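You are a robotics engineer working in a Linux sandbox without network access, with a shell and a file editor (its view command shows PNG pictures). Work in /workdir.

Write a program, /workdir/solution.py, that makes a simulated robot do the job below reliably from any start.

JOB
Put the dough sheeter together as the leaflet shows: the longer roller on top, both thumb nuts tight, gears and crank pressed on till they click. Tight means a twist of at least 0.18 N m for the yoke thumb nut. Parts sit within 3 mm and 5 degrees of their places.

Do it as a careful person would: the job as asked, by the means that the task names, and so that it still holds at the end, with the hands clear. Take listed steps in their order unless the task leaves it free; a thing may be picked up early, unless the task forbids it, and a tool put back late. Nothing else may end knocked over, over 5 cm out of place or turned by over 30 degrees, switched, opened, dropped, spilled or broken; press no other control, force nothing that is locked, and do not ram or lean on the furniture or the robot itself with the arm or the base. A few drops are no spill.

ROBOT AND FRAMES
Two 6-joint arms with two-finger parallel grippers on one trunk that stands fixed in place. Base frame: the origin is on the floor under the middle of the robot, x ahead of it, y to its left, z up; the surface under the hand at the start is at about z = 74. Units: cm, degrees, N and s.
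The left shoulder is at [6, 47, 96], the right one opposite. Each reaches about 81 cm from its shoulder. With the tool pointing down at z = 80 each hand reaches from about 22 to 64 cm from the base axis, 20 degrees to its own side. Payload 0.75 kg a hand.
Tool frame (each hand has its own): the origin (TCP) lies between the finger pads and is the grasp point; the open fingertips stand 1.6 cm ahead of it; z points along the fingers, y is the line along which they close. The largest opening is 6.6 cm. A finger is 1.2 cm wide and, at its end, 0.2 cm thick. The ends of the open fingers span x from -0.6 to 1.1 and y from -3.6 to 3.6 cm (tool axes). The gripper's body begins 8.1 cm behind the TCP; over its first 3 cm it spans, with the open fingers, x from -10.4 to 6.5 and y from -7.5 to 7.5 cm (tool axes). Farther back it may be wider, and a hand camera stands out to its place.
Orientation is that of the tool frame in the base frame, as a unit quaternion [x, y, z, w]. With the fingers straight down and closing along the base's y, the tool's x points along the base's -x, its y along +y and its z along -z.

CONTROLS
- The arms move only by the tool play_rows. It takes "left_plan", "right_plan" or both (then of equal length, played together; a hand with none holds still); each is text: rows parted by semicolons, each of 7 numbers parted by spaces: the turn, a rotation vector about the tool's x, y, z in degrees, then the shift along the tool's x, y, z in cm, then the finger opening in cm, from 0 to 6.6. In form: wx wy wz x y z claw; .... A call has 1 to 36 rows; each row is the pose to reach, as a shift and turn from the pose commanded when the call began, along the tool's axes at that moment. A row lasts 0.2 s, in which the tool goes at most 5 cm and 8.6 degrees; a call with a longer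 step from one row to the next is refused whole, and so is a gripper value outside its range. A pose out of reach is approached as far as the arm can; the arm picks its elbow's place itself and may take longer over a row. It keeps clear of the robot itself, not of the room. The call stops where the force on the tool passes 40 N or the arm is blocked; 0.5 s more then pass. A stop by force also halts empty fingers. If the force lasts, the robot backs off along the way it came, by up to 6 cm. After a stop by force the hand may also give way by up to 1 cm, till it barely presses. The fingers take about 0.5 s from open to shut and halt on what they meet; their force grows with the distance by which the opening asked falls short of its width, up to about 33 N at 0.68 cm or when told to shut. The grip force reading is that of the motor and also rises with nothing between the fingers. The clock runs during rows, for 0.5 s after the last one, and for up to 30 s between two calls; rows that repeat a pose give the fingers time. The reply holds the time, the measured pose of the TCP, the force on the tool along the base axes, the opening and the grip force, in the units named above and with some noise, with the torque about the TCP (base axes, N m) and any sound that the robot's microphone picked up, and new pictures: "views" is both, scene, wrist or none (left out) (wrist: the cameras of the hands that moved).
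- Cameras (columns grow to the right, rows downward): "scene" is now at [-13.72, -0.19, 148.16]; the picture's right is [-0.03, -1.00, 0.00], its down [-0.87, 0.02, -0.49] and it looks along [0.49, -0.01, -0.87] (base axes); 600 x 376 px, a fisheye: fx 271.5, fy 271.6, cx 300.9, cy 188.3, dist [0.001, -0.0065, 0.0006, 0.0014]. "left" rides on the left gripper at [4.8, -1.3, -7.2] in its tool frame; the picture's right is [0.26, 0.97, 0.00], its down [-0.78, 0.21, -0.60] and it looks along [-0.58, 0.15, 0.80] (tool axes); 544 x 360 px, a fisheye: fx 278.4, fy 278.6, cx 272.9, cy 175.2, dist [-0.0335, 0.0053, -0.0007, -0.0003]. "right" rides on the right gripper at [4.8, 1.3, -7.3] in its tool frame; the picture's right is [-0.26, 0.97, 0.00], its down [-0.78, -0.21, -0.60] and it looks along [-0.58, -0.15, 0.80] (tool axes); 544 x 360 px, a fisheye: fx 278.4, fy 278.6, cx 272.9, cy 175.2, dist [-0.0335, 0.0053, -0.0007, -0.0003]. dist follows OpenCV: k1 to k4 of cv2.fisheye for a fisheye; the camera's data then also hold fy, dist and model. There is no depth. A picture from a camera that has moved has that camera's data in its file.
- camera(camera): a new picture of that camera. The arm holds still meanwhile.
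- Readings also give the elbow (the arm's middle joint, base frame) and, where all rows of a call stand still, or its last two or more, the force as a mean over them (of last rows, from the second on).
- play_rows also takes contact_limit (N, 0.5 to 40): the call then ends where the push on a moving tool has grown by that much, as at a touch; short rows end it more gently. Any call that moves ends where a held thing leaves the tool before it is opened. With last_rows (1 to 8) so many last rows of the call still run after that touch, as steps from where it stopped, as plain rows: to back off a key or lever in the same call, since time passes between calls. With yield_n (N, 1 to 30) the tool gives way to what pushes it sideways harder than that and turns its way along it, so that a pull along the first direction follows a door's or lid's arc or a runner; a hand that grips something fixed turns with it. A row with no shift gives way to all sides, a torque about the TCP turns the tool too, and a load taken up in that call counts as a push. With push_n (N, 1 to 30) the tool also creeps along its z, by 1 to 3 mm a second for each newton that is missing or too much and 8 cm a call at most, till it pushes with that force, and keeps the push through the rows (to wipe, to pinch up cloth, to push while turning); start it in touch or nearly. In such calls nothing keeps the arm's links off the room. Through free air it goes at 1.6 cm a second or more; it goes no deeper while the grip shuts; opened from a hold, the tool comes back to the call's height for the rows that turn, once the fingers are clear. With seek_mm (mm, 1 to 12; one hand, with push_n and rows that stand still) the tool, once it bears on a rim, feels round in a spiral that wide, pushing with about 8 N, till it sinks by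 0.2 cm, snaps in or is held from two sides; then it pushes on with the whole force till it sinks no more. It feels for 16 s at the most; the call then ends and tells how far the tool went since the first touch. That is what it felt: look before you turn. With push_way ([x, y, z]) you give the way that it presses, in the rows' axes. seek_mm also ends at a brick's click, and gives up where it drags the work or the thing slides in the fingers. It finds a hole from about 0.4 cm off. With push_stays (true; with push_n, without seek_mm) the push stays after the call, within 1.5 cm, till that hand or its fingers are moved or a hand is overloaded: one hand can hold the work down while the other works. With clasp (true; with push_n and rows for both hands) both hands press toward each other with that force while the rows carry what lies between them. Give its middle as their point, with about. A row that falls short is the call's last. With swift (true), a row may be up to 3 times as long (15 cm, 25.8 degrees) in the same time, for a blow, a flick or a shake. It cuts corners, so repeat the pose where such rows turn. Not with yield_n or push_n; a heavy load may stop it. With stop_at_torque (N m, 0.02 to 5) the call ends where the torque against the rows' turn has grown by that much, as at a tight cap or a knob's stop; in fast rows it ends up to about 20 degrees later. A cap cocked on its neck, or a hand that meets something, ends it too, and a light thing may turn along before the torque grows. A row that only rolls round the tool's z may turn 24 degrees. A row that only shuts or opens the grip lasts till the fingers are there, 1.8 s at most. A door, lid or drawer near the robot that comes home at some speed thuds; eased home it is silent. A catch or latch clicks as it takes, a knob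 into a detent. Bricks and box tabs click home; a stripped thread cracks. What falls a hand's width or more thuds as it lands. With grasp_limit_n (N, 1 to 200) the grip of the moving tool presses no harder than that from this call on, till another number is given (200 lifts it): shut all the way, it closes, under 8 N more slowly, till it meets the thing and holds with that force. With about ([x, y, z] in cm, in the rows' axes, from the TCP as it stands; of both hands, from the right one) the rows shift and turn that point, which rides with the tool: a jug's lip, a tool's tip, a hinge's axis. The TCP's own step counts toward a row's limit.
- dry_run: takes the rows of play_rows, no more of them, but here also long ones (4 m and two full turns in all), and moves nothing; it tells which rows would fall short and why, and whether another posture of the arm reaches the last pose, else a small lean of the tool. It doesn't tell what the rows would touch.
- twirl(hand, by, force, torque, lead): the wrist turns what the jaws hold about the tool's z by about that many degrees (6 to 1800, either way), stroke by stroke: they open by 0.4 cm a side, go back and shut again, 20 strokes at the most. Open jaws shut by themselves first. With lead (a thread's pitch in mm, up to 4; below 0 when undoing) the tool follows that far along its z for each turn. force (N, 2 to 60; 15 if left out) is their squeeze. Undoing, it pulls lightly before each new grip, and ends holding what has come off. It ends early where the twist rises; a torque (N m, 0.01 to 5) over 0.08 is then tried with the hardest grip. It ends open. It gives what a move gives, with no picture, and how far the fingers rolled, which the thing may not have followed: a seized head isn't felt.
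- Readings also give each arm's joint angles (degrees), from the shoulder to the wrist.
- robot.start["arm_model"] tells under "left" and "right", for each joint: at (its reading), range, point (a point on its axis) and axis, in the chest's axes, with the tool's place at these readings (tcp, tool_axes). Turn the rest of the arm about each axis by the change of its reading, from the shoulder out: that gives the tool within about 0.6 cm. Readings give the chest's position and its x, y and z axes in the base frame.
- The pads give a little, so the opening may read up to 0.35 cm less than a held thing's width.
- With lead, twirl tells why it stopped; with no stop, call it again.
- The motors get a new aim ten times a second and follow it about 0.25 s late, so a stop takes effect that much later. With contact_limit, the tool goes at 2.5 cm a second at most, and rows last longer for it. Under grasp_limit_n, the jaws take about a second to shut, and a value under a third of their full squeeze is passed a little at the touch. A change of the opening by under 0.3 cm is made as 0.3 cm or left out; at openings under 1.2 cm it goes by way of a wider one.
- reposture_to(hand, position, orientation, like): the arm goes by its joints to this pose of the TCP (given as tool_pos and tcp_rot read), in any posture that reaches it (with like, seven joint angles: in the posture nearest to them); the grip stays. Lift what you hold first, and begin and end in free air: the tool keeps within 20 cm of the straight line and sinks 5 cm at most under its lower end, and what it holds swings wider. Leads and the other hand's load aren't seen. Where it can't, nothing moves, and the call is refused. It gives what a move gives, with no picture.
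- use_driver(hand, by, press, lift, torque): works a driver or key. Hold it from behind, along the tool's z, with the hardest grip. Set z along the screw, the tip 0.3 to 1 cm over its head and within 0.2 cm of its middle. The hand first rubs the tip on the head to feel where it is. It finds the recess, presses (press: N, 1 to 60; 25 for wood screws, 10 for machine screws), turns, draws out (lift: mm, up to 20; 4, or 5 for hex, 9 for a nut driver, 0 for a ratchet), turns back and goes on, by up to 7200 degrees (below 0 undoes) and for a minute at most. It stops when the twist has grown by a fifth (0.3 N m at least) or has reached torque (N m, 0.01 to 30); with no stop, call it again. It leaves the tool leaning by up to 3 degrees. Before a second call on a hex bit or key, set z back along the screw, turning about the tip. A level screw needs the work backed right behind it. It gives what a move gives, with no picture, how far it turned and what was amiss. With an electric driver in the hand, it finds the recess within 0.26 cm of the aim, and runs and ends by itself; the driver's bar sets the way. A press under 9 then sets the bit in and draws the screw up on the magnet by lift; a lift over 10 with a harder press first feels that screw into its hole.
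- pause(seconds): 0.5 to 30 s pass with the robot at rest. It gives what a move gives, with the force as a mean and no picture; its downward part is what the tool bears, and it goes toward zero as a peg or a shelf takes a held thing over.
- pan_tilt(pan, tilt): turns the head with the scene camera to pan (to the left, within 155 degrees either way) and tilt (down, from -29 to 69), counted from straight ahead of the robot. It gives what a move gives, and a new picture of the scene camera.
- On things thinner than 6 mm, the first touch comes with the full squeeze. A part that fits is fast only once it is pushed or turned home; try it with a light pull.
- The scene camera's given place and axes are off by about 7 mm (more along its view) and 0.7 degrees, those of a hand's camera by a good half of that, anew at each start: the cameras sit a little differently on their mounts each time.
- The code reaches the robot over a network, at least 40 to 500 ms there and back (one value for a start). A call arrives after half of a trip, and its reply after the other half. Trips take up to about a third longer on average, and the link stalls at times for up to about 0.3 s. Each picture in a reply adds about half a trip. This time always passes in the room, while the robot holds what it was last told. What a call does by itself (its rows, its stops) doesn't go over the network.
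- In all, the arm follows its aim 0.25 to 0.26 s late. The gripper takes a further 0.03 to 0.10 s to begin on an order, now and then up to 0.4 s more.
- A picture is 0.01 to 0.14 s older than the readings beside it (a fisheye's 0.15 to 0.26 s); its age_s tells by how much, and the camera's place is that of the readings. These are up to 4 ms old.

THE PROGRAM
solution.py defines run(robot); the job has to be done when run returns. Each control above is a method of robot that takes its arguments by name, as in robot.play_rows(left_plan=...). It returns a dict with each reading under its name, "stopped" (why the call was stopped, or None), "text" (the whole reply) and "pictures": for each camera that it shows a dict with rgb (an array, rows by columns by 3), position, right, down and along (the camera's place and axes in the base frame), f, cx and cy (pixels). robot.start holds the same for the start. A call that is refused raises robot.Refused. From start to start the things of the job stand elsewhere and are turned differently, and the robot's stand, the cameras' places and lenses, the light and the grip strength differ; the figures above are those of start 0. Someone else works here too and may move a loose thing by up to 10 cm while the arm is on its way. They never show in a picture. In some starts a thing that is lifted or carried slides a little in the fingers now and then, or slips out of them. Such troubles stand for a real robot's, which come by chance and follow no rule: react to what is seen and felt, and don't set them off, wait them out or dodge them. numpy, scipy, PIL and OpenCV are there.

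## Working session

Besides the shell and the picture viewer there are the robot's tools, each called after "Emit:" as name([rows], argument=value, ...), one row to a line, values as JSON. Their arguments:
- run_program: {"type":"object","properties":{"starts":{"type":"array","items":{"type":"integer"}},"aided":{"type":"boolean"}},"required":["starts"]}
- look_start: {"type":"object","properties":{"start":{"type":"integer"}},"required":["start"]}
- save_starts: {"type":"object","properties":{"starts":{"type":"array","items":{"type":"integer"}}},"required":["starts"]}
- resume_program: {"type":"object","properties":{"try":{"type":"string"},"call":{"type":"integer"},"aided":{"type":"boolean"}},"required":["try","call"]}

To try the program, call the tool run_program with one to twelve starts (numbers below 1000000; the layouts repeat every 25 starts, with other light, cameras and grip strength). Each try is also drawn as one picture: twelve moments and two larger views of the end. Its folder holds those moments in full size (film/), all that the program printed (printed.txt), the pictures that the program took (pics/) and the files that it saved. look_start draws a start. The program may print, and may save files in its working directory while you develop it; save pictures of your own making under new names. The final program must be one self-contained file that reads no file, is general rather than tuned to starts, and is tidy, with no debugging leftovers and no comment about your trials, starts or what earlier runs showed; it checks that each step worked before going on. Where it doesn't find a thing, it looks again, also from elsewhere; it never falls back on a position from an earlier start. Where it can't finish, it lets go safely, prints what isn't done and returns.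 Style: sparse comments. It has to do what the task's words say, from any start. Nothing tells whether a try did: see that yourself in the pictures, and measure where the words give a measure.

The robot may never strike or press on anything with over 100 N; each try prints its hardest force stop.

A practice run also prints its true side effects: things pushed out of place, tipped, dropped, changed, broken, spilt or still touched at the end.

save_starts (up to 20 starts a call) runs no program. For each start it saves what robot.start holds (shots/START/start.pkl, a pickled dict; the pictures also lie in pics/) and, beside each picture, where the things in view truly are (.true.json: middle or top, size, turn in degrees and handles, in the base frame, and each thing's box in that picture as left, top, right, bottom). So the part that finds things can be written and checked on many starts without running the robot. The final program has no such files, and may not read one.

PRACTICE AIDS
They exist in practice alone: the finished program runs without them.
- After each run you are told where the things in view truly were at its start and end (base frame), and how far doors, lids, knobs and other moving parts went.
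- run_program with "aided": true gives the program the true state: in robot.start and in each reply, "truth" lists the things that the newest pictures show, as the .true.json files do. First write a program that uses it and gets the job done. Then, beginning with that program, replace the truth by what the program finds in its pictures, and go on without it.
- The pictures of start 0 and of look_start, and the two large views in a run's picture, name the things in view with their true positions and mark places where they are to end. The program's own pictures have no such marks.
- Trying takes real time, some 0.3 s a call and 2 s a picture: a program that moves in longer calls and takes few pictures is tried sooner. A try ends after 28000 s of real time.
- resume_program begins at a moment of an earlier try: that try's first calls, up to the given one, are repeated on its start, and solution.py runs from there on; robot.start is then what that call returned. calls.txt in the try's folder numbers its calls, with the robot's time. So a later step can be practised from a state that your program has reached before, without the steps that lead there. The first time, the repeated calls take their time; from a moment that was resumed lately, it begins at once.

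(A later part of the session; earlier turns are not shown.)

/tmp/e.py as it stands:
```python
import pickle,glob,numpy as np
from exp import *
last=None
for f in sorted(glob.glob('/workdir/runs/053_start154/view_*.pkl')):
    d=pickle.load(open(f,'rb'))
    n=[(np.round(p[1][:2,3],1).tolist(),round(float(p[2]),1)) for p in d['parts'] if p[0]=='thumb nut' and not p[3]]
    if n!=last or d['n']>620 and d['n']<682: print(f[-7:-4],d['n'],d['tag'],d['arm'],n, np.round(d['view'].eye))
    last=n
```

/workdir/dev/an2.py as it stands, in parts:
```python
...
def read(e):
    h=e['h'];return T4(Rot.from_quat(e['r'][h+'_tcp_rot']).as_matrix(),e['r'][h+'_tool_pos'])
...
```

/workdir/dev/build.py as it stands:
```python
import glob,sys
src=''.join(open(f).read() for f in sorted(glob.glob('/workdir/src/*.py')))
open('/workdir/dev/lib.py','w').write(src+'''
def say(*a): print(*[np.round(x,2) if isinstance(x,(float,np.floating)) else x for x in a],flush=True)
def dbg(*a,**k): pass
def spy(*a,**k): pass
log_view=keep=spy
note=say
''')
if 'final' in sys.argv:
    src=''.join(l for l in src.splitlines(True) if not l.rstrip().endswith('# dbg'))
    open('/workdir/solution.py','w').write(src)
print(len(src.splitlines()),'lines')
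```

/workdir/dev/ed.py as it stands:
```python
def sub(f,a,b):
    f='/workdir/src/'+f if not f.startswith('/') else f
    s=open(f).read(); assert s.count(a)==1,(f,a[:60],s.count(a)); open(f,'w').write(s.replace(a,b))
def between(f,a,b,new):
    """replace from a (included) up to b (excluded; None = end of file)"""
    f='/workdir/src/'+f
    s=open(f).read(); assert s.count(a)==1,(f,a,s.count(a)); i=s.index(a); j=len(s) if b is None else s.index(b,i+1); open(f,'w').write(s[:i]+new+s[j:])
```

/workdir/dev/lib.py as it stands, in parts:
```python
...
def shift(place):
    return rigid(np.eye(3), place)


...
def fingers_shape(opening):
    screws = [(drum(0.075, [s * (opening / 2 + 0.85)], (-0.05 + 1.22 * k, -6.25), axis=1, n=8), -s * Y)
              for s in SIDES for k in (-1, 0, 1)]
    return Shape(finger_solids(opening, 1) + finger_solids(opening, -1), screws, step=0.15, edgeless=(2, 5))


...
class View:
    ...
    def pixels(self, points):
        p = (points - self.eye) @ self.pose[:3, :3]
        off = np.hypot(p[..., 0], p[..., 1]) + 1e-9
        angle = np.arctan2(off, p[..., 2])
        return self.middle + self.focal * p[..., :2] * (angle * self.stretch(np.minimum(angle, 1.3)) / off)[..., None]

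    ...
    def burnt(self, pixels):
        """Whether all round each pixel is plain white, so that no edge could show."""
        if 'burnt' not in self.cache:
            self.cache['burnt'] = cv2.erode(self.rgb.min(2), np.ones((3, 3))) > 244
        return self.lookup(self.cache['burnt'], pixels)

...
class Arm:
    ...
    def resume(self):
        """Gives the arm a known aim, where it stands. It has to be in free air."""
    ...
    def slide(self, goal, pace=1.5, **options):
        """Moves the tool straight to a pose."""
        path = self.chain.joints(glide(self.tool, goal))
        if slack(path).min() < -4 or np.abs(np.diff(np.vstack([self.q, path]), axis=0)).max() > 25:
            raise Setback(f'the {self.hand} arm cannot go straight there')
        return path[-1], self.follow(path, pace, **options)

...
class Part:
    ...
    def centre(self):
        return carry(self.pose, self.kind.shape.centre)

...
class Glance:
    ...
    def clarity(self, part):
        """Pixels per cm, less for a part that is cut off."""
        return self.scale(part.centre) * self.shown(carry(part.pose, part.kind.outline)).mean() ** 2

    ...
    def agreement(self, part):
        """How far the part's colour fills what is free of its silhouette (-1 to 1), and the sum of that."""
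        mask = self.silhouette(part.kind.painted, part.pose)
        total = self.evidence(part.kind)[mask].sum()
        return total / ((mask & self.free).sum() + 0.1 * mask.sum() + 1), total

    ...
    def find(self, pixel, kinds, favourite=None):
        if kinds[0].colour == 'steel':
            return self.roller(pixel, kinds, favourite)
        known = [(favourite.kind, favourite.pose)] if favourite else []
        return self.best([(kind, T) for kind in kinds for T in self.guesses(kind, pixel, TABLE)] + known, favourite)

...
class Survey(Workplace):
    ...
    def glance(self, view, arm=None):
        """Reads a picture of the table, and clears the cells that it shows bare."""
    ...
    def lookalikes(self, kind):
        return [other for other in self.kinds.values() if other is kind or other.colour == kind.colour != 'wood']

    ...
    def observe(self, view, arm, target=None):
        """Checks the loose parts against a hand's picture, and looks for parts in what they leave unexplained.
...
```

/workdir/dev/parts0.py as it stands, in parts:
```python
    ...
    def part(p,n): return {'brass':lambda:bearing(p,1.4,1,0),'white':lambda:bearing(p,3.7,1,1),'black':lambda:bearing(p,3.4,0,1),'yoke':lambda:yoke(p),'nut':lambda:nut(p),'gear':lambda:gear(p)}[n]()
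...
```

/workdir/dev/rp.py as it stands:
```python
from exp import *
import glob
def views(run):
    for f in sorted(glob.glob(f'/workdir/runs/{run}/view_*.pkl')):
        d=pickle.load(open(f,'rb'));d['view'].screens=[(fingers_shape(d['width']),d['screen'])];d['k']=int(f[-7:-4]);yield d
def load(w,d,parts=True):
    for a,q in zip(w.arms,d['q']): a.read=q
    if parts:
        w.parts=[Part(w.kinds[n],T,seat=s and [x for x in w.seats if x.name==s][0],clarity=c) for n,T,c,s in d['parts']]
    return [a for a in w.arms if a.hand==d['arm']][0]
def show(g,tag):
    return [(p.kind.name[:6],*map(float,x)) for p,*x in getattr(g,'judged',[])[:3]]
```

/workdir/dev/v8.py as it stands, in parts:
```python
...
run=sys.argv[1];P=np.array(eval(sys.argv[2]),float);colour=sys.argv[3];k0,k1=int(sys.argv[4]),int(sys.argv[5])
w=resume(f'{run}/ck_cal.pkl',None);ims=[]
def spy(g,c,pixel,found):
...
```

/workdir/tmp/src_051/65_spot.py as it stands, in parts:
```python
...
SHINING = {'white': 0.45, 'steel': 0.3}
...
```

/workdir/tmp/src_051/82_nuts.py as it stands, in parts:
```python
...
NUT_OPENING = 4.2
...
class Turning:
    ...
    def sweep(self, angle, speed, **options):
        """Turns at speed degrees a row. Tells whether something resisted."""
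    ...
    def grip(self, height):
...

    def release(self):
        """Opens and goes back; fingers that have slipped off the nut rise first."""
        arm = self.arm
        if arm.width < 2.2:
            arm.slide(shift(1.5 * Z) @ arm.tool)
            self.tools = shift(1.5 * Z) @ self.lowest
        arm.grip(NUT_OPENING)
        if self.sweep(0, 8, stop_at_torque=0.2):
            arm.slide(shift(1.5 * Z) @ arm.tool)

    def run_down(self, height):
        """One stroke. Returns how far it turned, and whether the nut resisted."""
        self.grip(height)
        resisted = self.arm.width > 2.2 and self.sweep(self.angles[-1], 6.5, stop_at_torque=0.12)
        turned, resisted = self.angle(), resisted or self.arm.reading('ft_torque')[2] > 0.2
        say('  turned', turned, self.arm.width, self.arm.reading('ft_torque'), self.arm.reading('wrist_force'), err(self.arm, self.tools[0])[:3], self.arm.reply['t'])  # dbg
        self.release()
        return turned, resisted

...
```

```bash
cd /workdir/dev && PYTHONPATH=.:$PYTHONPATH python /tmp/e.py 2>&1 | cut -c1-150
```

```text
001 37 table left [] [33. 14. 94.]
018 50 table left [([39.5, -48.4], 6.2), ([40.8, -39.3], 6.1)] [47. 56. 95.]
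111 423 table right [([40.8, -39.3], 6.1)] [ 45. -50.  97.]
113 428 table right [([40.8, -39.3], 6.1), ([39.6, -48.4], 8.0)] [ 43. -42.  90.]
114 431 table right [([39.5, -48.4], 10.9)] [ 47. -38. 100.]
121 452 hold right [([39.5, -48.4], 12.9)] [ 40. -52.  90.]
122 454 hold right [([39.4, -50.7], 12.9)] [ 49.   1. 105.]
123 459 seated right [] [ 49.   1. 104.]
125 621 seated left [] [ 40.   0. 101.]
126 626 table right [] [ 71. -42.  96.]
127 629 table left [] [ 26.   3. 101.]
128 631 table left [] [69. 47. 97.]
129 634 table right [] [ 67. -54.  95.]
130 636 table right [] [ 59. -20.  98.]
131 640 table left [] [ 26.  -4. 101.]
132 642 table left [] [68. 13. 94.]
133 645 table left [] [65. 38. 99.]
134 647 table left [] [29. 57. 99.]
135 650 table right [] [ 74. -47. 102.]
136 654 table left [] [ 25.  45. 101.]
137 656 table left [] [33. 20. 96.]
138 659 table right [] [ 76. -47.  95.]
139 662 table left [] [ 30.  27. 102.]
140 664 table left [] [ 26.  57. 102.]
141 667 table left [] [36. 55. 97.]
142 670 table right [] [ 38. -52.  97.]
143 673 table left [] [52. 21. 96.]
144 677 table right [] [ 74. -55.  94.]
145 679 table right [] [ 67. -25. 104.]
146 682 table right [([40.7, -39.4], 4.8)] [ 41. -37.  90.]
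147 689 hold right [([40.8, -39.3], 13.7)] [ 41. -36.  90.]
148 692 hold right [([41.1, -39.8], 13.7)] [ 51. -13. 104.]
149 700 seated right [] [ 51. -13. 103.]
```

```bash
cd /workdir/dev && python v8.py 053_start154 40.8,-39.3,74.6 red 110 146 2>&1 | cut -c1-250; sed -n 340,380p ../runs/053_start154/log.txt | cut -c1-200; grep -n "thumb nut'" ../src/60_kinds.py
```

```text
112 right 26 [('red gear', array([ 63., -14.]))]
113 right 16 [('red gear', array([ 63., -14.]))]
114 right 26 [('red gear', array([ 63., -14.]))]
115 right 33 [('red gear', array([ 63., -14.]))]
145 right 42 [('red gear', array([ 63., -14.]))]
146 right 15 [('red gear', array([ 63., -14.]))]
== checkpoint s9 after call 397
right yoke cost 0.25 right direct [ 47.   -29.66  74.5 ] t 1215.8 call 397
  [view 106 table]
  hover [-0.01  0.    0.    0.    0.   -0.  ] 13.5 16
  at part [-0.    0.04  0.03  0.1   0.   -0.04] open 4.2
  width 1.72 of 1.8 z [-0.03  0.26 -0.97] [-2.8 -1.6  5.5]
  [view 107 hold]
  hold  [-0.    0.01  0.   -0.01 -0.01  0.05] q 0.7 | loose [-0.    0.01  0.01 -0.05 -0.17  0.03] 0.7
  [view 108 hold]
  hold  [ 0.01  0.01 -0.   -0.01 -0.    0.1 ] q 0.68 | loose [ 0.01  0.01 -0.01 -0.05  0.16  0.1 ] 0.67
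  frame [-0.01 -0.    0.01 -0.05 -0.09  0.05] q 0.73 120.38
  short 0.0 z [ 0.26 -0.01 -0.97] right
  lined up [ 0.01  0.04  2.41 -0.08 -0.14  0.08]
  feel 2.2 left 1.56 [ 0.05 -0.06  1.56  0.04  0.05 -0.3 ] [-0.5  0.3 -0.3]
  feel 2.2 left 1.56 [ 0.05 -0.06  1.56  0.04  0.05 -0.3 ] [-0.5  0.3 -0.3]
  feel 2.2 left 1.56 [ 0.05 -0.06  1.56  0.04  0.05 -0.3 ] [-0.5  0.3 -0.3]
  feel 2.2 left 1.56 [ 0.05 -0.06  1.56  0.04  0.05 -0.3 ] [-0.5  0.3 -0.3]
  feel 1.0 left 0.38 [ 0.03  0.    0.38  0.1   0.11 -0.18] [ 0.4 -0.1  0.8]
  feel 1.0 left 0.38 [ 0.03  0.    0.38  0.1   0.11 -0.18] [ 0.4 -0.1  0.8]
  feel 1.0 left 0.38 [ 0.03  0.    0.38  0.1   0.11 -0.18] [ 0.4 -0.1  0.8]
  feel 1.0 left 0.38 [ 0.03  0.    0.38  0.1   0.11 -0.18] [ 0.4 -0.1  0.8]
  down -0.01 [ 0.09  0.05 -0.01  0.17 -0.1  -0.07] [-0.8  0.2  7.9]
  [view 109 seated]
  frame [ 0.01 -0.    0.01 -0.08 -0.01  0.11] q 0.74 145.41
  seated 0.71 107.34 0.96 short 0.0
== checkpoint s10 after call 417
left thumb nut cost 1.41 right direct [ 39.54 -48.39  74.6 ] t 1262.4 call 417
  [view 110 table]
  hover None None 15
left thumb nut cost 1.41 right direct [ 40.83 -39.3   74.6 ] t 1289.5 call 425
  [view 113 table]
  hover None None 15
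left thumb nut cost 1.41 right direct [ 39.53 -48.45  74.6 ] t 1334.7 call 445
  [view 120 table]
  hover [-0.01  0.04  0.    0.    0.01  0.58] 12.87 15
  at part [-0.11  0.    0.02 -0.2   0.11 -0.31] open 4.9
  width 2.42 of 2.5 z [ 0.    0.5  -0.86] [-0.7  0.3  3.7]
  [view 121 hold]
  hold  [ 0.03 -0.   -0.    0.01 -0.    0.  ] q 0.72 | loose [ 0.04  0.   -0.04  0.13 -0.06 -0.  ] 0.73
  [view 122 hold]
  hold  [ 0.    0.01 -0.01  0.02  0.02  0.04] q 0.74 | loose [ 0.03  0.01 -0.04  0.07  0.76  0.07] 0.74
163:    return Kind('thumb nut', 'brass', nut_shape(), [rod(1.26, (0, 0, 0), 1.2 * Z)], turns_about(Z, 15), [EYE, spin(X, 90)], grips)
288:            + pair('yoke', 0, POST_TOP, STUD_TOP, pin) + pair('thumb nut', -STUD, POST_TOP + 1, STUD_TOP, press=0.75, thread=THREAD)
```

```bash
cd /workdir/dev && python v8.py 053_start154 40.8,-39.3,74.6 brass 110 146 2>&1 | cut -c1-300; cat ../src/65_spot.py
```

```text
112 right 26 [('thumb nut', array([ 41., -39.]))]
113 right 16 [('thumb nut', array([ 41., -39.])), ('thumb nut', array([ 40., -48.]))]
114 right 26 [('thumb nut', array([ 40., -48.]))]
115 right 33 [('thumb nut', array([ 40., -48.]))]
145 right 42 []
   brass [417. 307.] thumb nut [('thumb ', 1.78, 0.72, 0.74, 1.0), ('thumb ', 1.59, 0.6, 0.73, 1.0), ('thumb ', 1.59, 0.6, 0.73, 1.0)]
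146 right 15 [('thumb nut', array([ 41., -39.]))]
   brass [281.  80.] thumb nut [('thumb ', 1.89, 0.75, 0.84, 0.98), ('thumb ', 1.89, 0.75, 0.84, 0.98), ('bottom', 0.98, 0.37, 0.52, 0.92)]


# ---------------------------------------------------------------- finding parts in a picture

# Mean and spread of redness, blueness and lightness, as logarithms and against the table's colour.
COLOURS = {'table': ((0, 0, -0.1), (0.022, 0.032, 0.3)), 'brass': ((0.15, -0.7, -0.5), (0.07, 0.25, 0.35)),
           'white': ((-0.07, 0.19, -0.1), (0.035, 0.055, 0.33)), 'black': ((-0.08, 0.24, -1.4), (0.05, 0.1, 0.35)),
           'green': ((-0.55, 0, -0.55), (0.15, 0.08, 0.3)), 'red': ((0.9, 0.2, -1.2), (0.25, 0.12, 0.4)),
           'wood': ((0.15, -0.05, -0.6), (0.04, 0.06, 0.35))}
TABLE_TINT = 0.28, -0.84
SHINING = {'white': 0.45, 'steel': 0.3}
YAWS = turns_about(Z, 10)


def colour_shares(rgb, table):
    """How likely each pixel is of each colour; most of the pixels marked by table must show the table.

    A channel that is burnt out may be any amount brighter. Where only blue is left, white is what outshines the table
    round it; glare marks table so bright that it may hide something white.
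    """
    smooth = cv2.GaussianBlur(rgb.astype(np.float32), (0, 0), 0.7)
    (red, green, blue), burnt = np.moveaxis(np.log(smooth + 8), 2, 0), np.moveaxis(smooth > 249, 2, 0)
    level = float(np.median(blue[table]))
    redness, blueness = red - 0.97 * green, blue - 1.1 * green
    for tint, usual, lost in zip((redness, blueness), TABLE_TINT, burnt):
        tint -= np.median(np.r_[tint[table & ~lost & (blue > level - 0.6) & (np.abs(tint - usual) < 0.2)], np.full(100, usual)])
    lightness = (blue - level - blueness) / 1.1
    odds = {}
    for name, (mean, spread) in COLOURS.items():
        unseen = burnt[1] * np.maximum(0, blueness - mean[1]) / 1.1
        misses = redness - mean[0] - 0.97 * unseen, blueness - mean[1] - 1.1 * unseen, lightness - mean[2] + unseen
        misses = [np.where(lost, np.maximum(miss, 0), miss) / s for miss, lost, s in zip(misses, burnt[[0, 2, 1]], spread)]
        odds[name] = (1 + sum(miss * miss for miss in misses) / 6) ** -4.5 / float(np.prod(spread))
    chequers = np.uint8(np.indices(table.shape).sum(0) % 2 * 255)
    around = cv2.medianBlur(np.where(table & (blue > level - 0.3), rgb[..., 2], chequers), 101)
    pale, bright = burnt[1] * np.clip((blueness - 0.08) / 0.07, 0, 1), np.clip((smooth[..., 2] - around - 6) / 10, 0, 1)
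    total = sum(odds.values())
    shares = {name: (1 - pale) * odd / total for name, odd in odds.items()}
    shares['white'] += pale * bright
    shares['table'] += pale * (1 - bright)
    return shares | {'steel': shares['white'] + shares['black'], 'pale': pale, 'glare': burnt[2] * pale * (1 - bright),
                     'bare': shares['table'] * np.clip(2.8 * lightness + 1.8, 0.15, 1)}


def fatten(mask, pixels):
    return cv2.dilate(mask.astype(np.uint8), np.ones((2 * pixels + 1,) * 2, np.uint8)) > 0


def paint(size, outlines):
    mask = np.zeros(size[::-1], np.uint8)
    for pixels in outlines:
        cv2.fillConvexPoly(mask, cv2.convexHull((8 * pixels).astype(np.int32)), 1, cv2.LINE_8, 3)
    return mask


class Glance:
    """What a picture shows of the table top; free marks the pixels of it that no known part accounts for."""

    def __init__(self, view, top, scenery):
        self.view, self.top, self.free, self.scenery = view, top, top.copy(), list(scenery)
        self.shares, self.undecided = colour_shares(view.rgb, top), []

    def silhouette(self, solids, T):
        if angle_between(carry(T, solids[0].mean(0)) - self.view.eye, self.view.pose[:3, 2]) > 80:
            solids = []
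        return paint(self.view.size, (self.view.pixels(carry(T, corners)) for corners in solids)) > 0

    def account_for(self, part):
        self.free &= ~fatten(self.silhouette(part.kind.shape.solids, part.pose), 3)
        self.scenery.append((part.kind.shape, part.pose))

    def shown(self, points):
        pixels = self.view.pixels(points)
        return self.view.inside(pixels) & self.view.lookup(self.top, pixels)

    def scale(self, point):
        return self.view.focal[0] / norm(point - self.view.eye)

    def clarity(self, part):
        """Pixels per cm, less for a part that is cut off."""
        return self.scale(part.centre) * self.shown(carry(part.pose, part.kind.outline)).mean() ** 2

    def dazzle(self, part):
        """How much of a part that may shine white is burnt out."""
        mask = self.silhouette(part.kind.painted, part.pose)
        return self.shares['pale'][mask].sum() / (mask.sum() + 1) * (part.kind.colour in SHINING)

    def evidence(self, kind):
        """Its colour speaks for a part and the table's against it, but less so where it may mirror the table."""
        bare = self.shares['bare'] - self.shares['glare'] * (kind.colour in SHINING)
        return (self.shares[kind.colour] - bare * SHINING.get(kind.colour, 1)) * self.free

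    def agreement(self, part):
        """How far the part's colour fills what is free of its silhouette (-1 to 1), and the sum of that."""
        mask = self.silhouette(part.kind.painted, part.pose)
        total = self.evidence(part.kind)[mask].sum()
        return total / ((mask & self.free).sum() + 0.1 * mask.sum() + 1), total

    def surround(self, part):
        """How much of what lies round the part is table."""
        mask = self.silhouette(part.kind.shape.solids, part.pose)
        ring = fatten(mask, 3 + int(0.6 * self.scale(part.centre))) & ~fatten(mask, 2) & self.free
        return (self.shares['table'] + self.shares['wood'] * (part.kind.colour == 'steel'))[ring].sum() / (ring.sum() + 1)

    def blobs(self, colour):
        """The middles of the patches of a colour, the largest first."""
        mask = cv2.morphologyEx(((self.shares[colour] > 0.6) & self.free).astype(np.uint8), cv2.MORPH_OPEN, np.ones((3, 3)))
        _, labels, stats, middles = cv2.connectedComponentsWithStats(mask)
        for i in 1 + np.argsort(-stats[1:, cv2.CC_STAT_AREA]):
            scale = self.scale(self.view.on_level(middles[i], TABLE))
            if scale > 5.5 and self.free[labels == i].sum() > (1.2 * scale) ** 2:
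                yield middles[i]

    def match(self, kind, poses, reach):
        """Slides each pose over the table to where its silhouette covers most of its colour."""
        view, evidence = self.view, self.evidence(kind)
        middles = carry(poses, np.vstack(kind.painted).mean(0))
        reach = int(reach * self.scale(middles[0])) + 1
        outlines = [view.pixels(carry(poses, corners)) for corners in kind.painted]
        scores, moved = [], []
        for k, (T, middle) in enumerate(zip(poses, middles)):
            every = np.vstack([pixels[k] for pixels in outlines])
            corner, size = np.floor(every.min(0)), np.ptp(every, axis=0).astype(int) + 2
            window = cv2.warpAffine(evidence, np.c_[np.eye(2), reach - corner], size + 2 * reach, flags=cv2.INTER_NEAREST)
            template = paint(size, (pixels[k] - corner for pixels in outlines)).astype(np.float32)
            _, score, _, at = cv2.minMaxLoc(cv2.matchTemplate(window, template, cv2.TM_CCORR))
            scores.append(score)
            moved.append(shift(view.on_level(view.pixels(middle) + at - reach, middle[2]) - middle) @ T)
        return np.array(scores), np.array(moved)

    def guesses(self, kind, pixel, level):
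        """Unlike poses of a kind that would explain the patch at a pixel."""
        found = []
        for rest in kind.rests:
            poses = YAWS @ rest
            middles = carry(poses, np.vstack(kind.painted).mean(0))
            poses = shift(self.view.on_level(pixel, level + middles[0, 2]) - middles) @ poses
            scores, poses = self.match(kind, self.match(kind, poses, 0.6 * kind.shape.radius)[1], 0.4)
            peaks = (scores >= np.roll(scores, 1)) & (scores >= np.roll(scores, -1))
            found += zip(scores[peaks], poses[peaks])
        found.sort(key=lambda guess: -guess[0])
        unlike = []
        for score, T in found:
            if score > 0.7 * found[0][0] and len(unlike) < 8 and not any(kind.alike(T, other) for other in unlike):
                unlike.append(T)
        return unlike

    def refine(self, kind, T):
        about = shift(carry(T, kind.shape.centre))
        if kind.colour == 'steel':
            axes = about @ spin(Z, np.degrees(np.arctan2(T[1, 2], T[0, 2])))
            steps = lattice(np.arange(-3, 3.1, 0.25), np.arange(-2, 2.1, 0.2), [0], [0], [0], np.arange(-6, 6.1, 2))
            starts = rank_moves(self.view, kind.shape, T, axes @ twist(steps) @ inverse(axes), self.scenery, keep=2)
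        else:
            starts = [T]
        return max((fit_edges([self.view], kind.shape, T, [0.3, 0.3, 0.01, 0.15, 0.15, 6], about, self.scenery, (5, 3, 2))
                    for T in starts), key=lambda fit: fit.quality)

    def best(self, candidates, favourite=None):
        """The part that colour and edges bear out best, of some pairs of kind and pose; None if none will do."""
        judged = []
        for kind, T in candidates:
            fit = self.refine(kind, T)
            part = Part(kind, fit.pose)
            judged.append((part, fit.quality, *self.agreement(part)))
        most = max((max(total, 3 * self.scale(part.centre) ** 2) for part, *_, total in judged), default=1)

        def merit(entry):
            part, quality, _, total = entry
            same = favourite is not None and favourite.matches(part)
            return quality + total / most + 0.06 * part.kind.upright(part.pose) + 0.08 * same

        judged.sort(key=merit, reverse=True)
        self.judged = [(e[0], round(merit(e), 2), round(e[1], 2), round(float(e[2]), 2), round(float(self.surround(e[0])), 2)) for e in judged[:4]]  # dbg
        for part, quality, agreement, _ in judged[:1]:
            part.clarity = self.clarity(part) * quality
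            known, dazzle = favourite is not None and favourite.matches(part), self.dazzle(part)
            enough = np.interp(quality, [0.55, 0.62], [0.3 if known or part.kind.shape.radius > 6 else 0.45, 0.1])
            if (quality > 0.5 - 0.08 * known - 0.12 * dazzle and agreement > enough - 0.5 * dazzle
                    and (known or (part.clarity > 2.2 and self.surround(part) > 0.55))):
                return part

    def find(self, pixel, kinds, favourite=None):
        if kinds[0].colour == 'steel':
            return self.roller(pixel, kinds, favourite)
        known = [(favourite.kind, favourite.pose)] if favourite else []
        return self.best([(kind, T) for kind in kinds for T in self.guesses(kind, pixel, TABLE)] + known, favourite)

    def roller(self, pixel, kinds, favourite):
        """A roller at a patch of steel. Wood beside it puts it on its rest, and its shaft tells which it is."""
        found = self.best([(favourite.kind, favourite.pose)] if favourite
                          else [(kinds[0], T) for T in self.guesses(kinds[0], pixel, TABLE + 0.4)[:2]], favourite)
        if found is None:
            return None
        view, T = self.view, found.pose
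        along, across = T[:3, 2], np.cross(Z, T[:3, 2])
        middle = T[:3, 3]
        beside = [view.pixels(middle + np.arange(-4, 4.1)[:, None] * along + side * across - 1.2 * Z) for side in (-2.8, 2.8)]
        raised = max(view.lookup(self.shares['wood'], pixels).mean() for pixels in beside) > 0.5
        T = (shift(view.on_level(view.pixels(middle), TABLE + 1.8 + 0.78 * raised))
             @ spin(Z, np.degrees(np.arctan2(along[1], along[0]))) @ spin(Y, 90))
        found.pose = self.refine(found.kind, T).pose
        ends = [self.shaft_end(found, side) for side in SIDES]
        self.ends = np.round(ends, 1)  # dbg
        told = [(kind, found.pose @ spin(Y, 180 * (ends[1] > ends[0]))) for kind in kinds
                if abs(max(ends) - np.vstack(kind.shape.solids)[:, 2].max()) < 0.55 and min(ends) < JOURNAL + 0.9]
        if not told and not favourite:
            self.account_for(found)
            self.undecided.append(found)
            return None
        part = self.best(told or [(found.kind, found.pose)], favourite)
        if part:
            part.certain = favourite is not None and favourite.matches(part) and (favourite.certain or bool(told))
        return part

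    def shaft_end(self, roller, side):
        """How far from a roller's middle its shaft ends on one side; 0 unless it stands out against the table."""
        view, T, steps = self.view, roller.pose, np.arange(JOURNAL, 13.5, 0.1)
        axis = T[:3, 3] + side * steps[:, None] * T[:3, 2]
        across = unit(np.cross(axis[0] - view.eye, T[:3, 2]))
        middle, beside = (view.pixels(axis[:, None] + offsets[:, None] * across)
                          for offsets in (np.arange(-0.36, 0.37, 0.06), np.array([-1.1, 1.1])))
        end = np.r_[0, np.cumsum(view.lookup(self.shares['steel'], middle).max(1)[:-1] - 0.5)].argmax()
        stretch = slice(min(end + 9, 36))
        open_table = self.top & ~self.silhouette(roller.kind.shape.solids[:1], T)
        plain = (view.inside(middle[stretch]).all() and view.lookup(open_table, middle[stretch]).all()
                 and view.lookup(self.shares['steel'], beside[stretch]).mean() < 0.2)
        aslant = abs(1 / np.tan(np.radians(angle_between(axis[end] - view.eye, T[:3, 2]))))
        return (steps[end] - 0.45 * aslant) * (plain and aslant < 2 and norm(middle[-1, 6] - middle[0, 6]) > 16)
```

View /workdir/tmp/a.png

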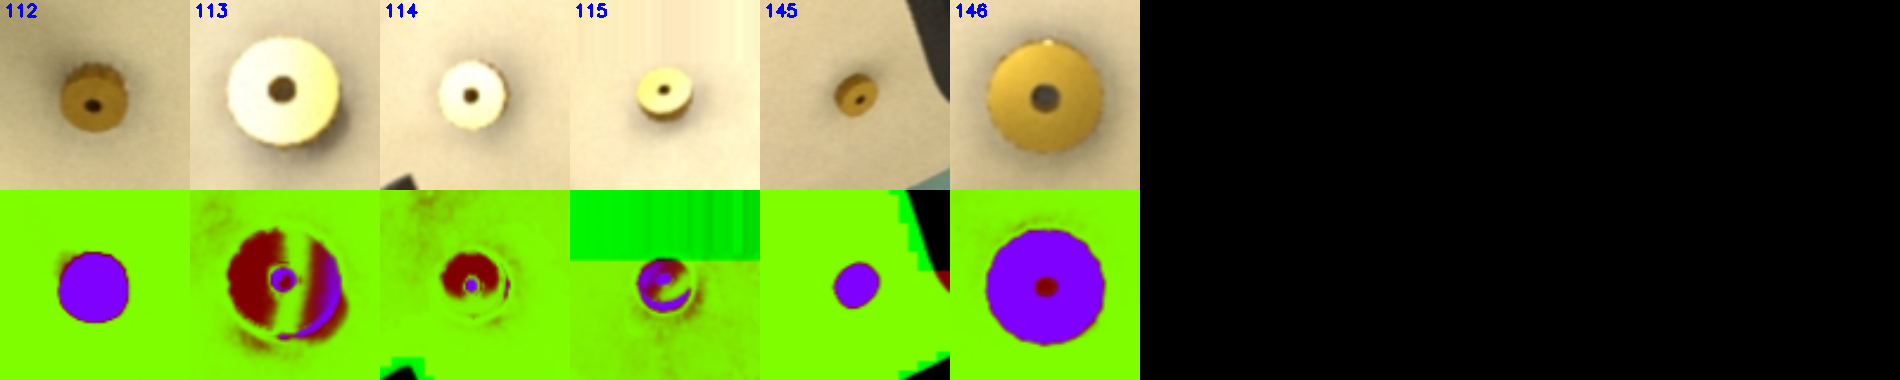

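```bash
cd /workdir/dev && cat rp.py; cat > /tmp/e.py <<'E'
from rp import *
import lib
run='053_start154'
w=resume(f'{run}/ck_cal.pkl',None)
for d in views(run):
    if d['k'] not in (110,113): continue
    arm=load(w,d);v=d['view'];t=w.parts[d['target']]
    g=w.glance(v,arm)
    print(d['k'],t.centre,g.clarity(t),g.agreement(t))
    f=g.find(v.pixels(t.centre),w.lookalikes(t.kind),t);print(f,show(g,''))
E
PYTHONPATH=.:$PYTHONPATH python /tmp/e.py; cd ..; for r in runs/04[78]_* runs/05[13]_*; do grep -B2 "hover None" $r/log.txt | grep cost | awk -v r=$r '{print r, $0}' | cut -c1-130; done
```

```text
from exp import *
import glob
def views(run):
    for f in sorted(glob.glob(f'/workdir/runs/{run}/view_*.pkl')):
        d=pickle.load(open(f,'rb'));d['view'].screens=[(fingers_shape(d['width']),d['screen'])];d['k']=int(f[-7:-4]);yield d
def load(w,d,parts=True):
    for a,q in zip(w.arms,d['q']): a.read=q
    if parts:
        w.parts=[Part(w.kinds[n],T,seat=s and [x for x in w.seats if x.name==s][0],clarity=c) for n,T,c,s in d['parts']]
    return [a for a in w.arms if a.hand==d['arm']][0]
def show(g,tag):
    return [(p.kind.name[:6],*map(float,x)) for p,*x in getattr(g,'judged',[])[:3]]
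110 [ 39.54 -48.39  74.6 ] 17.793953579368882 (np.float64(0.041728911885790004), np.float32(83.85842))
None [('thumb ', 0.93, 0.74, 0.03, 0.93), ('thumb ', 0.74, 0.39, 0.3, 0.89), ('thumb ', 0.74, 0.39, 0.3, 0.89)]
113 [ 40.83 -39.3   74.6 ] 17.7379173663703 (np.float64(-0.16336631689153117), np.float32(-327.04303))
None [('thumb ', 0.53, 0.74, -0.16, 0.94)]
runs/047_start100 right yoke cost 0.0 right direct [ 55.36 -40.82  74.5 ] t 899.9 call 322
runs/047_start102 left thumb nut cost 1.0 right direct [ 29.04 -39.99  74.6 ] t 742.4 call 325
runs/047_start105 left top bearing cost 1.56 right direct [33.42 -2.34 75.7 ] t 992.2 call 343
runs/047_start105 left top bearing cost 1.56 right direct [33.42 -2.21 75.7 ] t 1038.0 call 357
runs/047_start105 left top bearing cost 1.56 right direct [33.44 -2.3  75.7 ] t 1058.7 call 364
runs/047_start105 left top bearing cost 1.56 right direct [33.43 -2.28 75.7 ] t 1091.8 call 375
runs/047_start105 left top bearing cost 1.56 right direct [33.42 -2.32 75.7 ] t 1107.9 call 381
runs/047_start107 right top bearing cost 0.56 left direct [30.02 22.92 75.7 ] t 509.1 call 210
runs/047_start108 crank cost 0.77 right direct [ 35.47 -44.51  75.01] t 1839.3 call 657
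runs/047_start109 left bottom bearing cost 2.11 left direct [26.08  4.9  74.7 ] t 289.7 call 95
runs/047_start109 left thumb nut cost 1.0 right direct [ 29.95 -34.83  74.6 ] t 690.2 call 282
runs/047_start110 left middle bearing cost 0.0 left direct [39.56 27.54 75.85] t 426.1 call 143
runs/047_start112 right top bearing cost 0.0 right direct [23.57  4.3  75.7 ] t 546.4 call 220
runs/048_start114 right bottom bearing cost 2.25 right direct [ 32.69 -15.14  74.7 ] t 384.1 call 123
runs/048_start118 right bottom bearing cost 14.93 left relay [48.18 31.53 74.7 ] t 236.9 call 84
runs/048_start121 right middle bearing cost 39.78 right relay [ 54.73 -14.92  75.85] t 439.6 call 160
runs/048_start121 upper roller cost 1.09 right direct [24.56 10.47 75.8 ] t 548.9 call 197
runs/051_start127 left thumb nut cost 1.0 right direct [ 29.02 -40.03  74.6 ] t 700.3 call 273
runs/051_start129 right middle bearing cost 5.3 right direct [35.26  9.67 75.85] t 595.1 call 196
runs/051_start131 left middle bearing cost 0.4 left direct [30.63 -5.24 75.85] t 386.5 call 127
runs/051_start132 left middle bearing cost 0.02 left direct [27.63 60.19 75.85] t 367.3 call 124
runs/051_start133 left thumb nut cost 1.36 right direct [ 61.11 -42.1   74.6 ] t 1141.9 call 405
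runs/051_start134 right middle bearing cost 41.6 left relay [28.62 15.32 75.15] t 685.6 call 248
runs/051_start134 left thumb nut cost 1.0 right direct [ 29.85 -34.88  74.6 ] t 1023.0 call 409
runs/051_start136 right middle bearing cost 1.82 right direct [25.33 -4.79 75.85] t 516.5 call 197
runs/053_start141 right top bearing cost 2.41 left direct [32.24 10.89 75.7 ] t 567.0 call 211
runs/053_start146 left bottom bearing cost 2.41 right direct [41.91 -3.73 74.7 ] t 172.0 call 62
runs/053_start147 right bottom bearing cost 20.31 right relay [53.31 -5.86 74.7 ] t 270.8 call 92
runs/053_start154 left middle bearing cost 2.22 left direct [47.49 42.87 75.85] t 396.2 call 136
runs/053_start154 left thumb nut cost 1.41 right direct [ 39.54 -48.39  74.6 ] t 1262.4 call 417
runs/053_start154 left thumb nut cost 1.41 right direct [ 40.83 -39.3   74.6 ] t 1289.5 call 425
```

```bash
cd /workdir/dev && cat > h9.py <<'E'
from rp import *
import lib,re,sys
# replays the hovers that found nothing
for run in sorted(sum((glob.glob(f'/workdir/runs/{r}_*') for r in sys.argv[1].split(',')),[])):
    log=open(run+'/log.txt').read();run=run.split('/')[-1]
    ks=[int(k) for k in re.findall(r'\[view (\d+) table\]\n  hover None',log)]
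    if not ks: continue
    w=resume(f'{run}/ck_cal.pkl',None)
    for k in ks:
        d=pickle.load(open(f'/workdir/runs/{run}/view_{k:03d}.pkl','rb'));d['view'].screens=[(fingers_shape(d['width']),d['screen'])]
        arm=load(w,d);v=d['view'];t=w.parts[d['target']]
        g=w.glance(v,arm)
        ag=g.agreement(t)[0]
        f=g.find(v.pixels(t.centre),w.lookalikes(t.kind),t)
        print(run,k,t.kind.name,t.centre[:2].round(1),'ag %.2f'%ag,f and f.centre[:2].round(1),show(g,'')[:2],'observe:',bool(w.observe(v,arm,t)))
E
python h9.py 047,048,051,053
```

```text
047_start100 87 yoke [ 55.4 -40.8] ag -0.91 None [('yoke', -4.43, 0.22, -0.91, 1.0)] observe: False
047_start102 78 thumb nut [ 29. -40.] ag -0.13 None [('thumb ', 0.63, 0.75, -0.12, 0.82)] observe: False
047_start105 100 top bearing [33.4 -2.3] ag 0.25 [33.5 -2.3] [('top be', 1.68, 0.62, 0.26, 0.93), ('top be', 1.67, 0.62, 0.25, 0.93)] observe: True
047_start105 105 top bearing [33.4 -2.2] ag 0.18 [33.4 -2.3] [('top be', 1.49, 0.63, 0.2, 0.94), ('top be', 1.48, 0.63, 0.19, 0.94)] observe: True
047_start105 107 top bearing [33.4 -2.3] ag 0.25 [33.4 -2.3] [('top be', 1.68, 0.63, 0.25, 0.91), ('top be', 1.68, 0.63, 0.25, 0.91)] observe: True
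047_start105 111 top bearing [33.4 -2.3] ag 0.24 [33.5 -2.3] [('top be', 1.67, 0.64, 0.25, 0.9), ('top be', 1.66, 0.63, 0.25, 0.9)] observe: True
047_start105 113 top bearing [33.4 -2.3] ag 0.22 [33.4 -2.3] [('top be', 1.58, 0.64, 0.23, 0.95), ('top be', 1.58, 0.64, 0.23, 0.95)] observe: True
047_start107 57 top bearing [30.  22.9] ag -0.90 None [('top be', -3.39, 0.13, -0.9, 0.98)] observe: False
047_start108 135 crank [ 35.5 -44.5] ag -0.80 None [('crank', 0.18, 0.18, 0.0, 0.99), ('crank', 0.16, 0.1, 0.0, 1.0)] observe: False
047_start109 37 bottom bearing [26.1  4.9] ag -0.88 None [('bottom', -2.14, 0.19, -0.88, 0.98)] observe: False
047_start109 79 thumb nut [ 30.  -34.8] ag -0.19 None [('thumb ', 0.5, 0.74, -0.18, 0.89)] observe: False
047_start110 46 middle bearing [39.6 27.5] ag -0.41 None [('middle', 0.25, 0.21, -0.01, 0.85), ('middle', -1.18, 0.2, -0.41, 0.97)] observe: False
047_start112 57 top bearing [23.6  4.3] ag -0.91 None [('top be', -2.84, 0.22, -0.91, 0.99)] observe: False
048_start114 42 bottom bearing [ 32.7 -15.1] ag -0.91 None [('bottom', -1.89, 0.11, -0.91, 1.0)] observe: False
048_start118 29 bottom bearing [48.2 31.5] ag -0.91 None [('bottom', -2.2, 0.22, -0.91, 0.99)] observe: False
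048_start121 46 middle bearing [ 54.7 -14.9] ag 0.60 [ 54.8 -15. ] [('middle', 1.63, 0.57, 0.79, 0.98), ('middle', 1.41, 0.47, 0.63, 0.97)] observe: False
048_start121 54 upper roller [24.6 10.5] ag 0.68 None [('upper ', 1.51, 0.45, 0.64, 0.93)] observe: False
051_start127 72 thumb nut [ 29. -40.] ag 0.10 None [('thumb ', 1.05, 0.76, 0.09, 0.84), ('thumb ', 0.92, 0.35, 0.44, 0.88)] observe: False
051_start129 55 middle bearing [35.3  9.7] ag -0.38 None [('middle', -0.96, 0.14, -0.38, 0.98)] observe: False
051_start131 41 middle bearing [30.6 -5.2] ag -0.33 None [('middle', -0.95, 0.23, -0.32, 0.99)] observe: False
051_start132 38 middle bearing [27.6 60.2] ag -0.41 None [('middle', -1.24, 0.11, -0.41, 1.0)] observe: False
051_start133 108 thumb nut [ 61.1 -42.1] ag -0.91 None [('thumb ', -1.58, 0.19, -0.91, 1.0)] observe: False
051_start134 71 middle bearing [28.6 15.3] ag 0.16 [29.5 17.3] [('middle', 1.55, 0.55, 0.68, 0.76), ('middle', 1.31, 0.35, 0.64, 0.76)] observe: False
051_start134 105 thumb nut [ 29.8 -34.9] ag -0.26 None [('thumb ', 0.34, 0.74, -0.25, 0.79)] observe: False
051_start136 56 middle bearing [25.3 -4.8] ag -0.38 None [('middle', -1.06, 0.16, -0.37, 0.98)] observe: False
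053_start141 54 top bearing [32.2 10.9] ag -0.91 None [('top be', -3.17, 0.1, -0.9, 0.95)] observe: False
053_start146 25 bottom bearing [41.9 -3.7] ag -0.90 None [('bottom', -2.19, 0.09, -0.9, 1.0)] observe: False
053_start147 30 bottom bearing [53.3 -5.9] ag -0.91 None [('bottom', -2.51, 0.2, -0.91, 0.97)] observe: False
053_start154 39 middle bearing [47.5 42.9] ag -0.41 None [('middle', -1.34, 0.07, -0.41, 1.0)] observe: False
053_start154 110 thumb nut [ 39.5 -48.4] ag 0.04 None [('thumb ', 0.93, 0.74, 0.03, 0.93), ('thumb ', 0.74, 0.39, 0.3, 0.89)] observe: False
053_start154 113 thumb nut [ 40.8 -39.3] ag -0.16 None [('thumb ', 0.53, 0.74, -0.16, 0.94)] observe: False
```

```bash
cd /workdir/dev && cat > /tmp/e.py <<'E'
from ed import *
sub('65_spot.py',"""'glare': burnt[2] * pale * (1 - bright),
                     'bare':""","""'glare': burnt[2] * pale * (1 - bright),
                     'burnt': burnt[1], 'bare':""")
sub('65_spot.py','''but less so where it may mirror the table."""
        bare = self.shares['bare'] - self.shares['glare'] * (kind.colour in SHINING)
''','''but less so where it may mirror the table or a lamp."""
        bare = self.shares['bare'] - self.shares['glare'] * (kind.colour in SHINING)
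        bare *= ~self.shares['burnt'] | (kind.colour != 'brass')
''')
sub('65_spot.py',"""np.interp(quality, [0.55, 0.62], [0.3 if known or part.kind.shape.radius > 6 else 0.45, 0.1])""",
"""np.interp(quality, [0.55, 0.62, 0.7], [0.3 if known or part.kind.shape.radius > 6 else 0.45, 0.1, 0.1 - 0.25 * known])""")
between('82_nuts.py','    def release(self):','    def run_down','''    def release(self):
        """Opens and goes back. After a slip or a stop the hand does so above the nut, with its aim renewed."""
        arm = self.arm
        if arm.width > 2.2:
            arm.grip(NUT_OPENING)
        if arm.width < 2.2 or arm.lost or self.sweep(0, 8, stop_at_torque=0.2):
            arm.slide(shift(2 * Z) @ arm.tool)
            arm.grip(NUT_OPENING)
            arm.resume()
            self.tools = shift(2 * Z) @ self.lowest
            self.sweep(0, 8)

''')
E
PYTHONPATH=. python /tmp/e.py; cat ed.py; python build.py; sed -n 60,85p ../src/82_nuts.py; python h9.py 047,048,051,053 | grep "nut\|bottom"
```

```text
def sub(f,a,b):
    f='/workdir/src/'+f if not f.startswith('/') else f
    s=open(f).read(); assert s.count(a)==1,(f,a[:60],s.count(a)); open(f,'w').write(s.replace(a,b))
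def between(f,a,b,new):
    """replace from a (included) up to b (excluded; None = end of file)"""
    f='/workdir/src/'+f
    s=open(f).read(); assert s.count(a)==1,(f,a,s.count(a)); i=s.index(a); j=len(s) if b is None else s.index(b,i+1); open(f,'w').write(s[:i]+new+s[j:])
3006 lines
        arm.settle(self.tools[0], [0.16, 0.16, 0.14, 1.2, 1.2, 8], tries=3)
        say('  at', err(arm, self.tools[0]))  # dbg
        arm.grip(0)

    def release(self):
        """Opens and goes back. After a slip or a stop the hand does so above the nut, with its aim renewed."""
        arm = self.arm
        if arm.width > 2.2:
            arm.grip(NUT_OPENING)
        if arm.width < 2.2 or arm.lost or self.sweep(0, 8, stop_at_torque=0.2):
            arm.slide(shift(2 * Z) @ arm.tool)
            arm.grip(NUT_OPENING)
            arm.resume()
            self.tools = shift(2 * Z) @ self.lowest
            self.sweep(0, 8)

    def run_down(self, height):
        """One stroke. Returns how far it turned, and whether the nut resisted."""
        self.grip(height)
        resisted = self.arm.width > 2.2 and self.sweep(self.angles[-1], 6.5, stop_at_torque=0.12)
        turned, resisted = self.angle(), resisted or self.arm.reading('ft_torque')[2] > 0.2
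        say('  turned', turned, self.arm.width, self.arm.reading('ft_torque'), self.arm.reading('wrist_force'), err(self.arm, self.tools[0])[:3], self.arm.reply['t'])  # dbg
        self.release()
        return turned, resisted

    def twist_home(self):
047_start102 78 thumb nut [ 29. -40.] ag 0.00 [ 29.1 -40. ] [('thumb ', 0.92, 0.75, 0.01, 0.82), ('thumb ', 0.26, 0.28, -0.02, 0.72)] observe: True
047_start109 37 bottom bearing [26.1  4.9] ag -0.88 None [('bottom', -2.14, 0.19, -0.88, 0.98)] observe: False
047_start109 79 thumb nut [ 30.  -34.8] ag -0.03 [ 29.9 -34.9] [('thumb ', 0.86, 0.74, -0.01, 0.89), ('thumb ', 0.24, 0.34, -0.07, 0.77)] observe: True
048_start114 42 bottom bearing [ 32.7 -15.1] ag -0.91 None [('bottom', -1.89, 0.11, -0.91, 1.0)] observe: False
048_start118 29 bottom bearing [48.2 31.5] ag -0.91 None [('bottom', -2.2, 0.22, -0.91, 0.99)] observe: False
051_start127 72 thumb nut [ 29. -40.] ag 0.34 [ 29. -40.] [('thumb ', 1.48, 0.75, 0.33, 0.84), ('thumb ', 1.48, 0.76, 0.33, 0.84)] observe: True
051_start133 108 thumb nut [ 61.1 -42.1] ag -0.91 None [('thumb ', -1.58, 0.19, -0.91, 1.0)] observe: False
051_start134 105 thumb nut [ 29.8 -34.9] ag 0.02 [ 29.9 -34.9] [('thumb ', 0.92, 0.74, 0.02, 0.79), ('thumb ', 0.33, 0.32, 0.01, 0.76)] observe: True
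053_start146 25 bottom bearing [41.9 -3.7] ag -0.90 None [('bottom', -2.19, 0.09, -0.9, 1.0)] observe: False
053_start147 30 bottom bearing [53.3 -5.9] ag -0.91 None [('bottom', -2.51, 0.2, -0.91, 0.97)] observe: False
053_start154 110 thumb nut [ 39.5 -48.4] ag 0.25 [ 39.5 -48.4] [('thumb ', 1.31, 0.74, 0.24, 0.93), ('thumb ', 1.31, 0.74, 0.24, 0.93)] observe: True
053_start154 113 thumb nut [ 40.8 -39.3] ag 0.03 [ 40.8 -39.3] [('thumb ', 0.95, 0.74, 0.03, 0.94), ('thumb ', 0.23, 0.25, -0.01, 0.86)] observe: True
```

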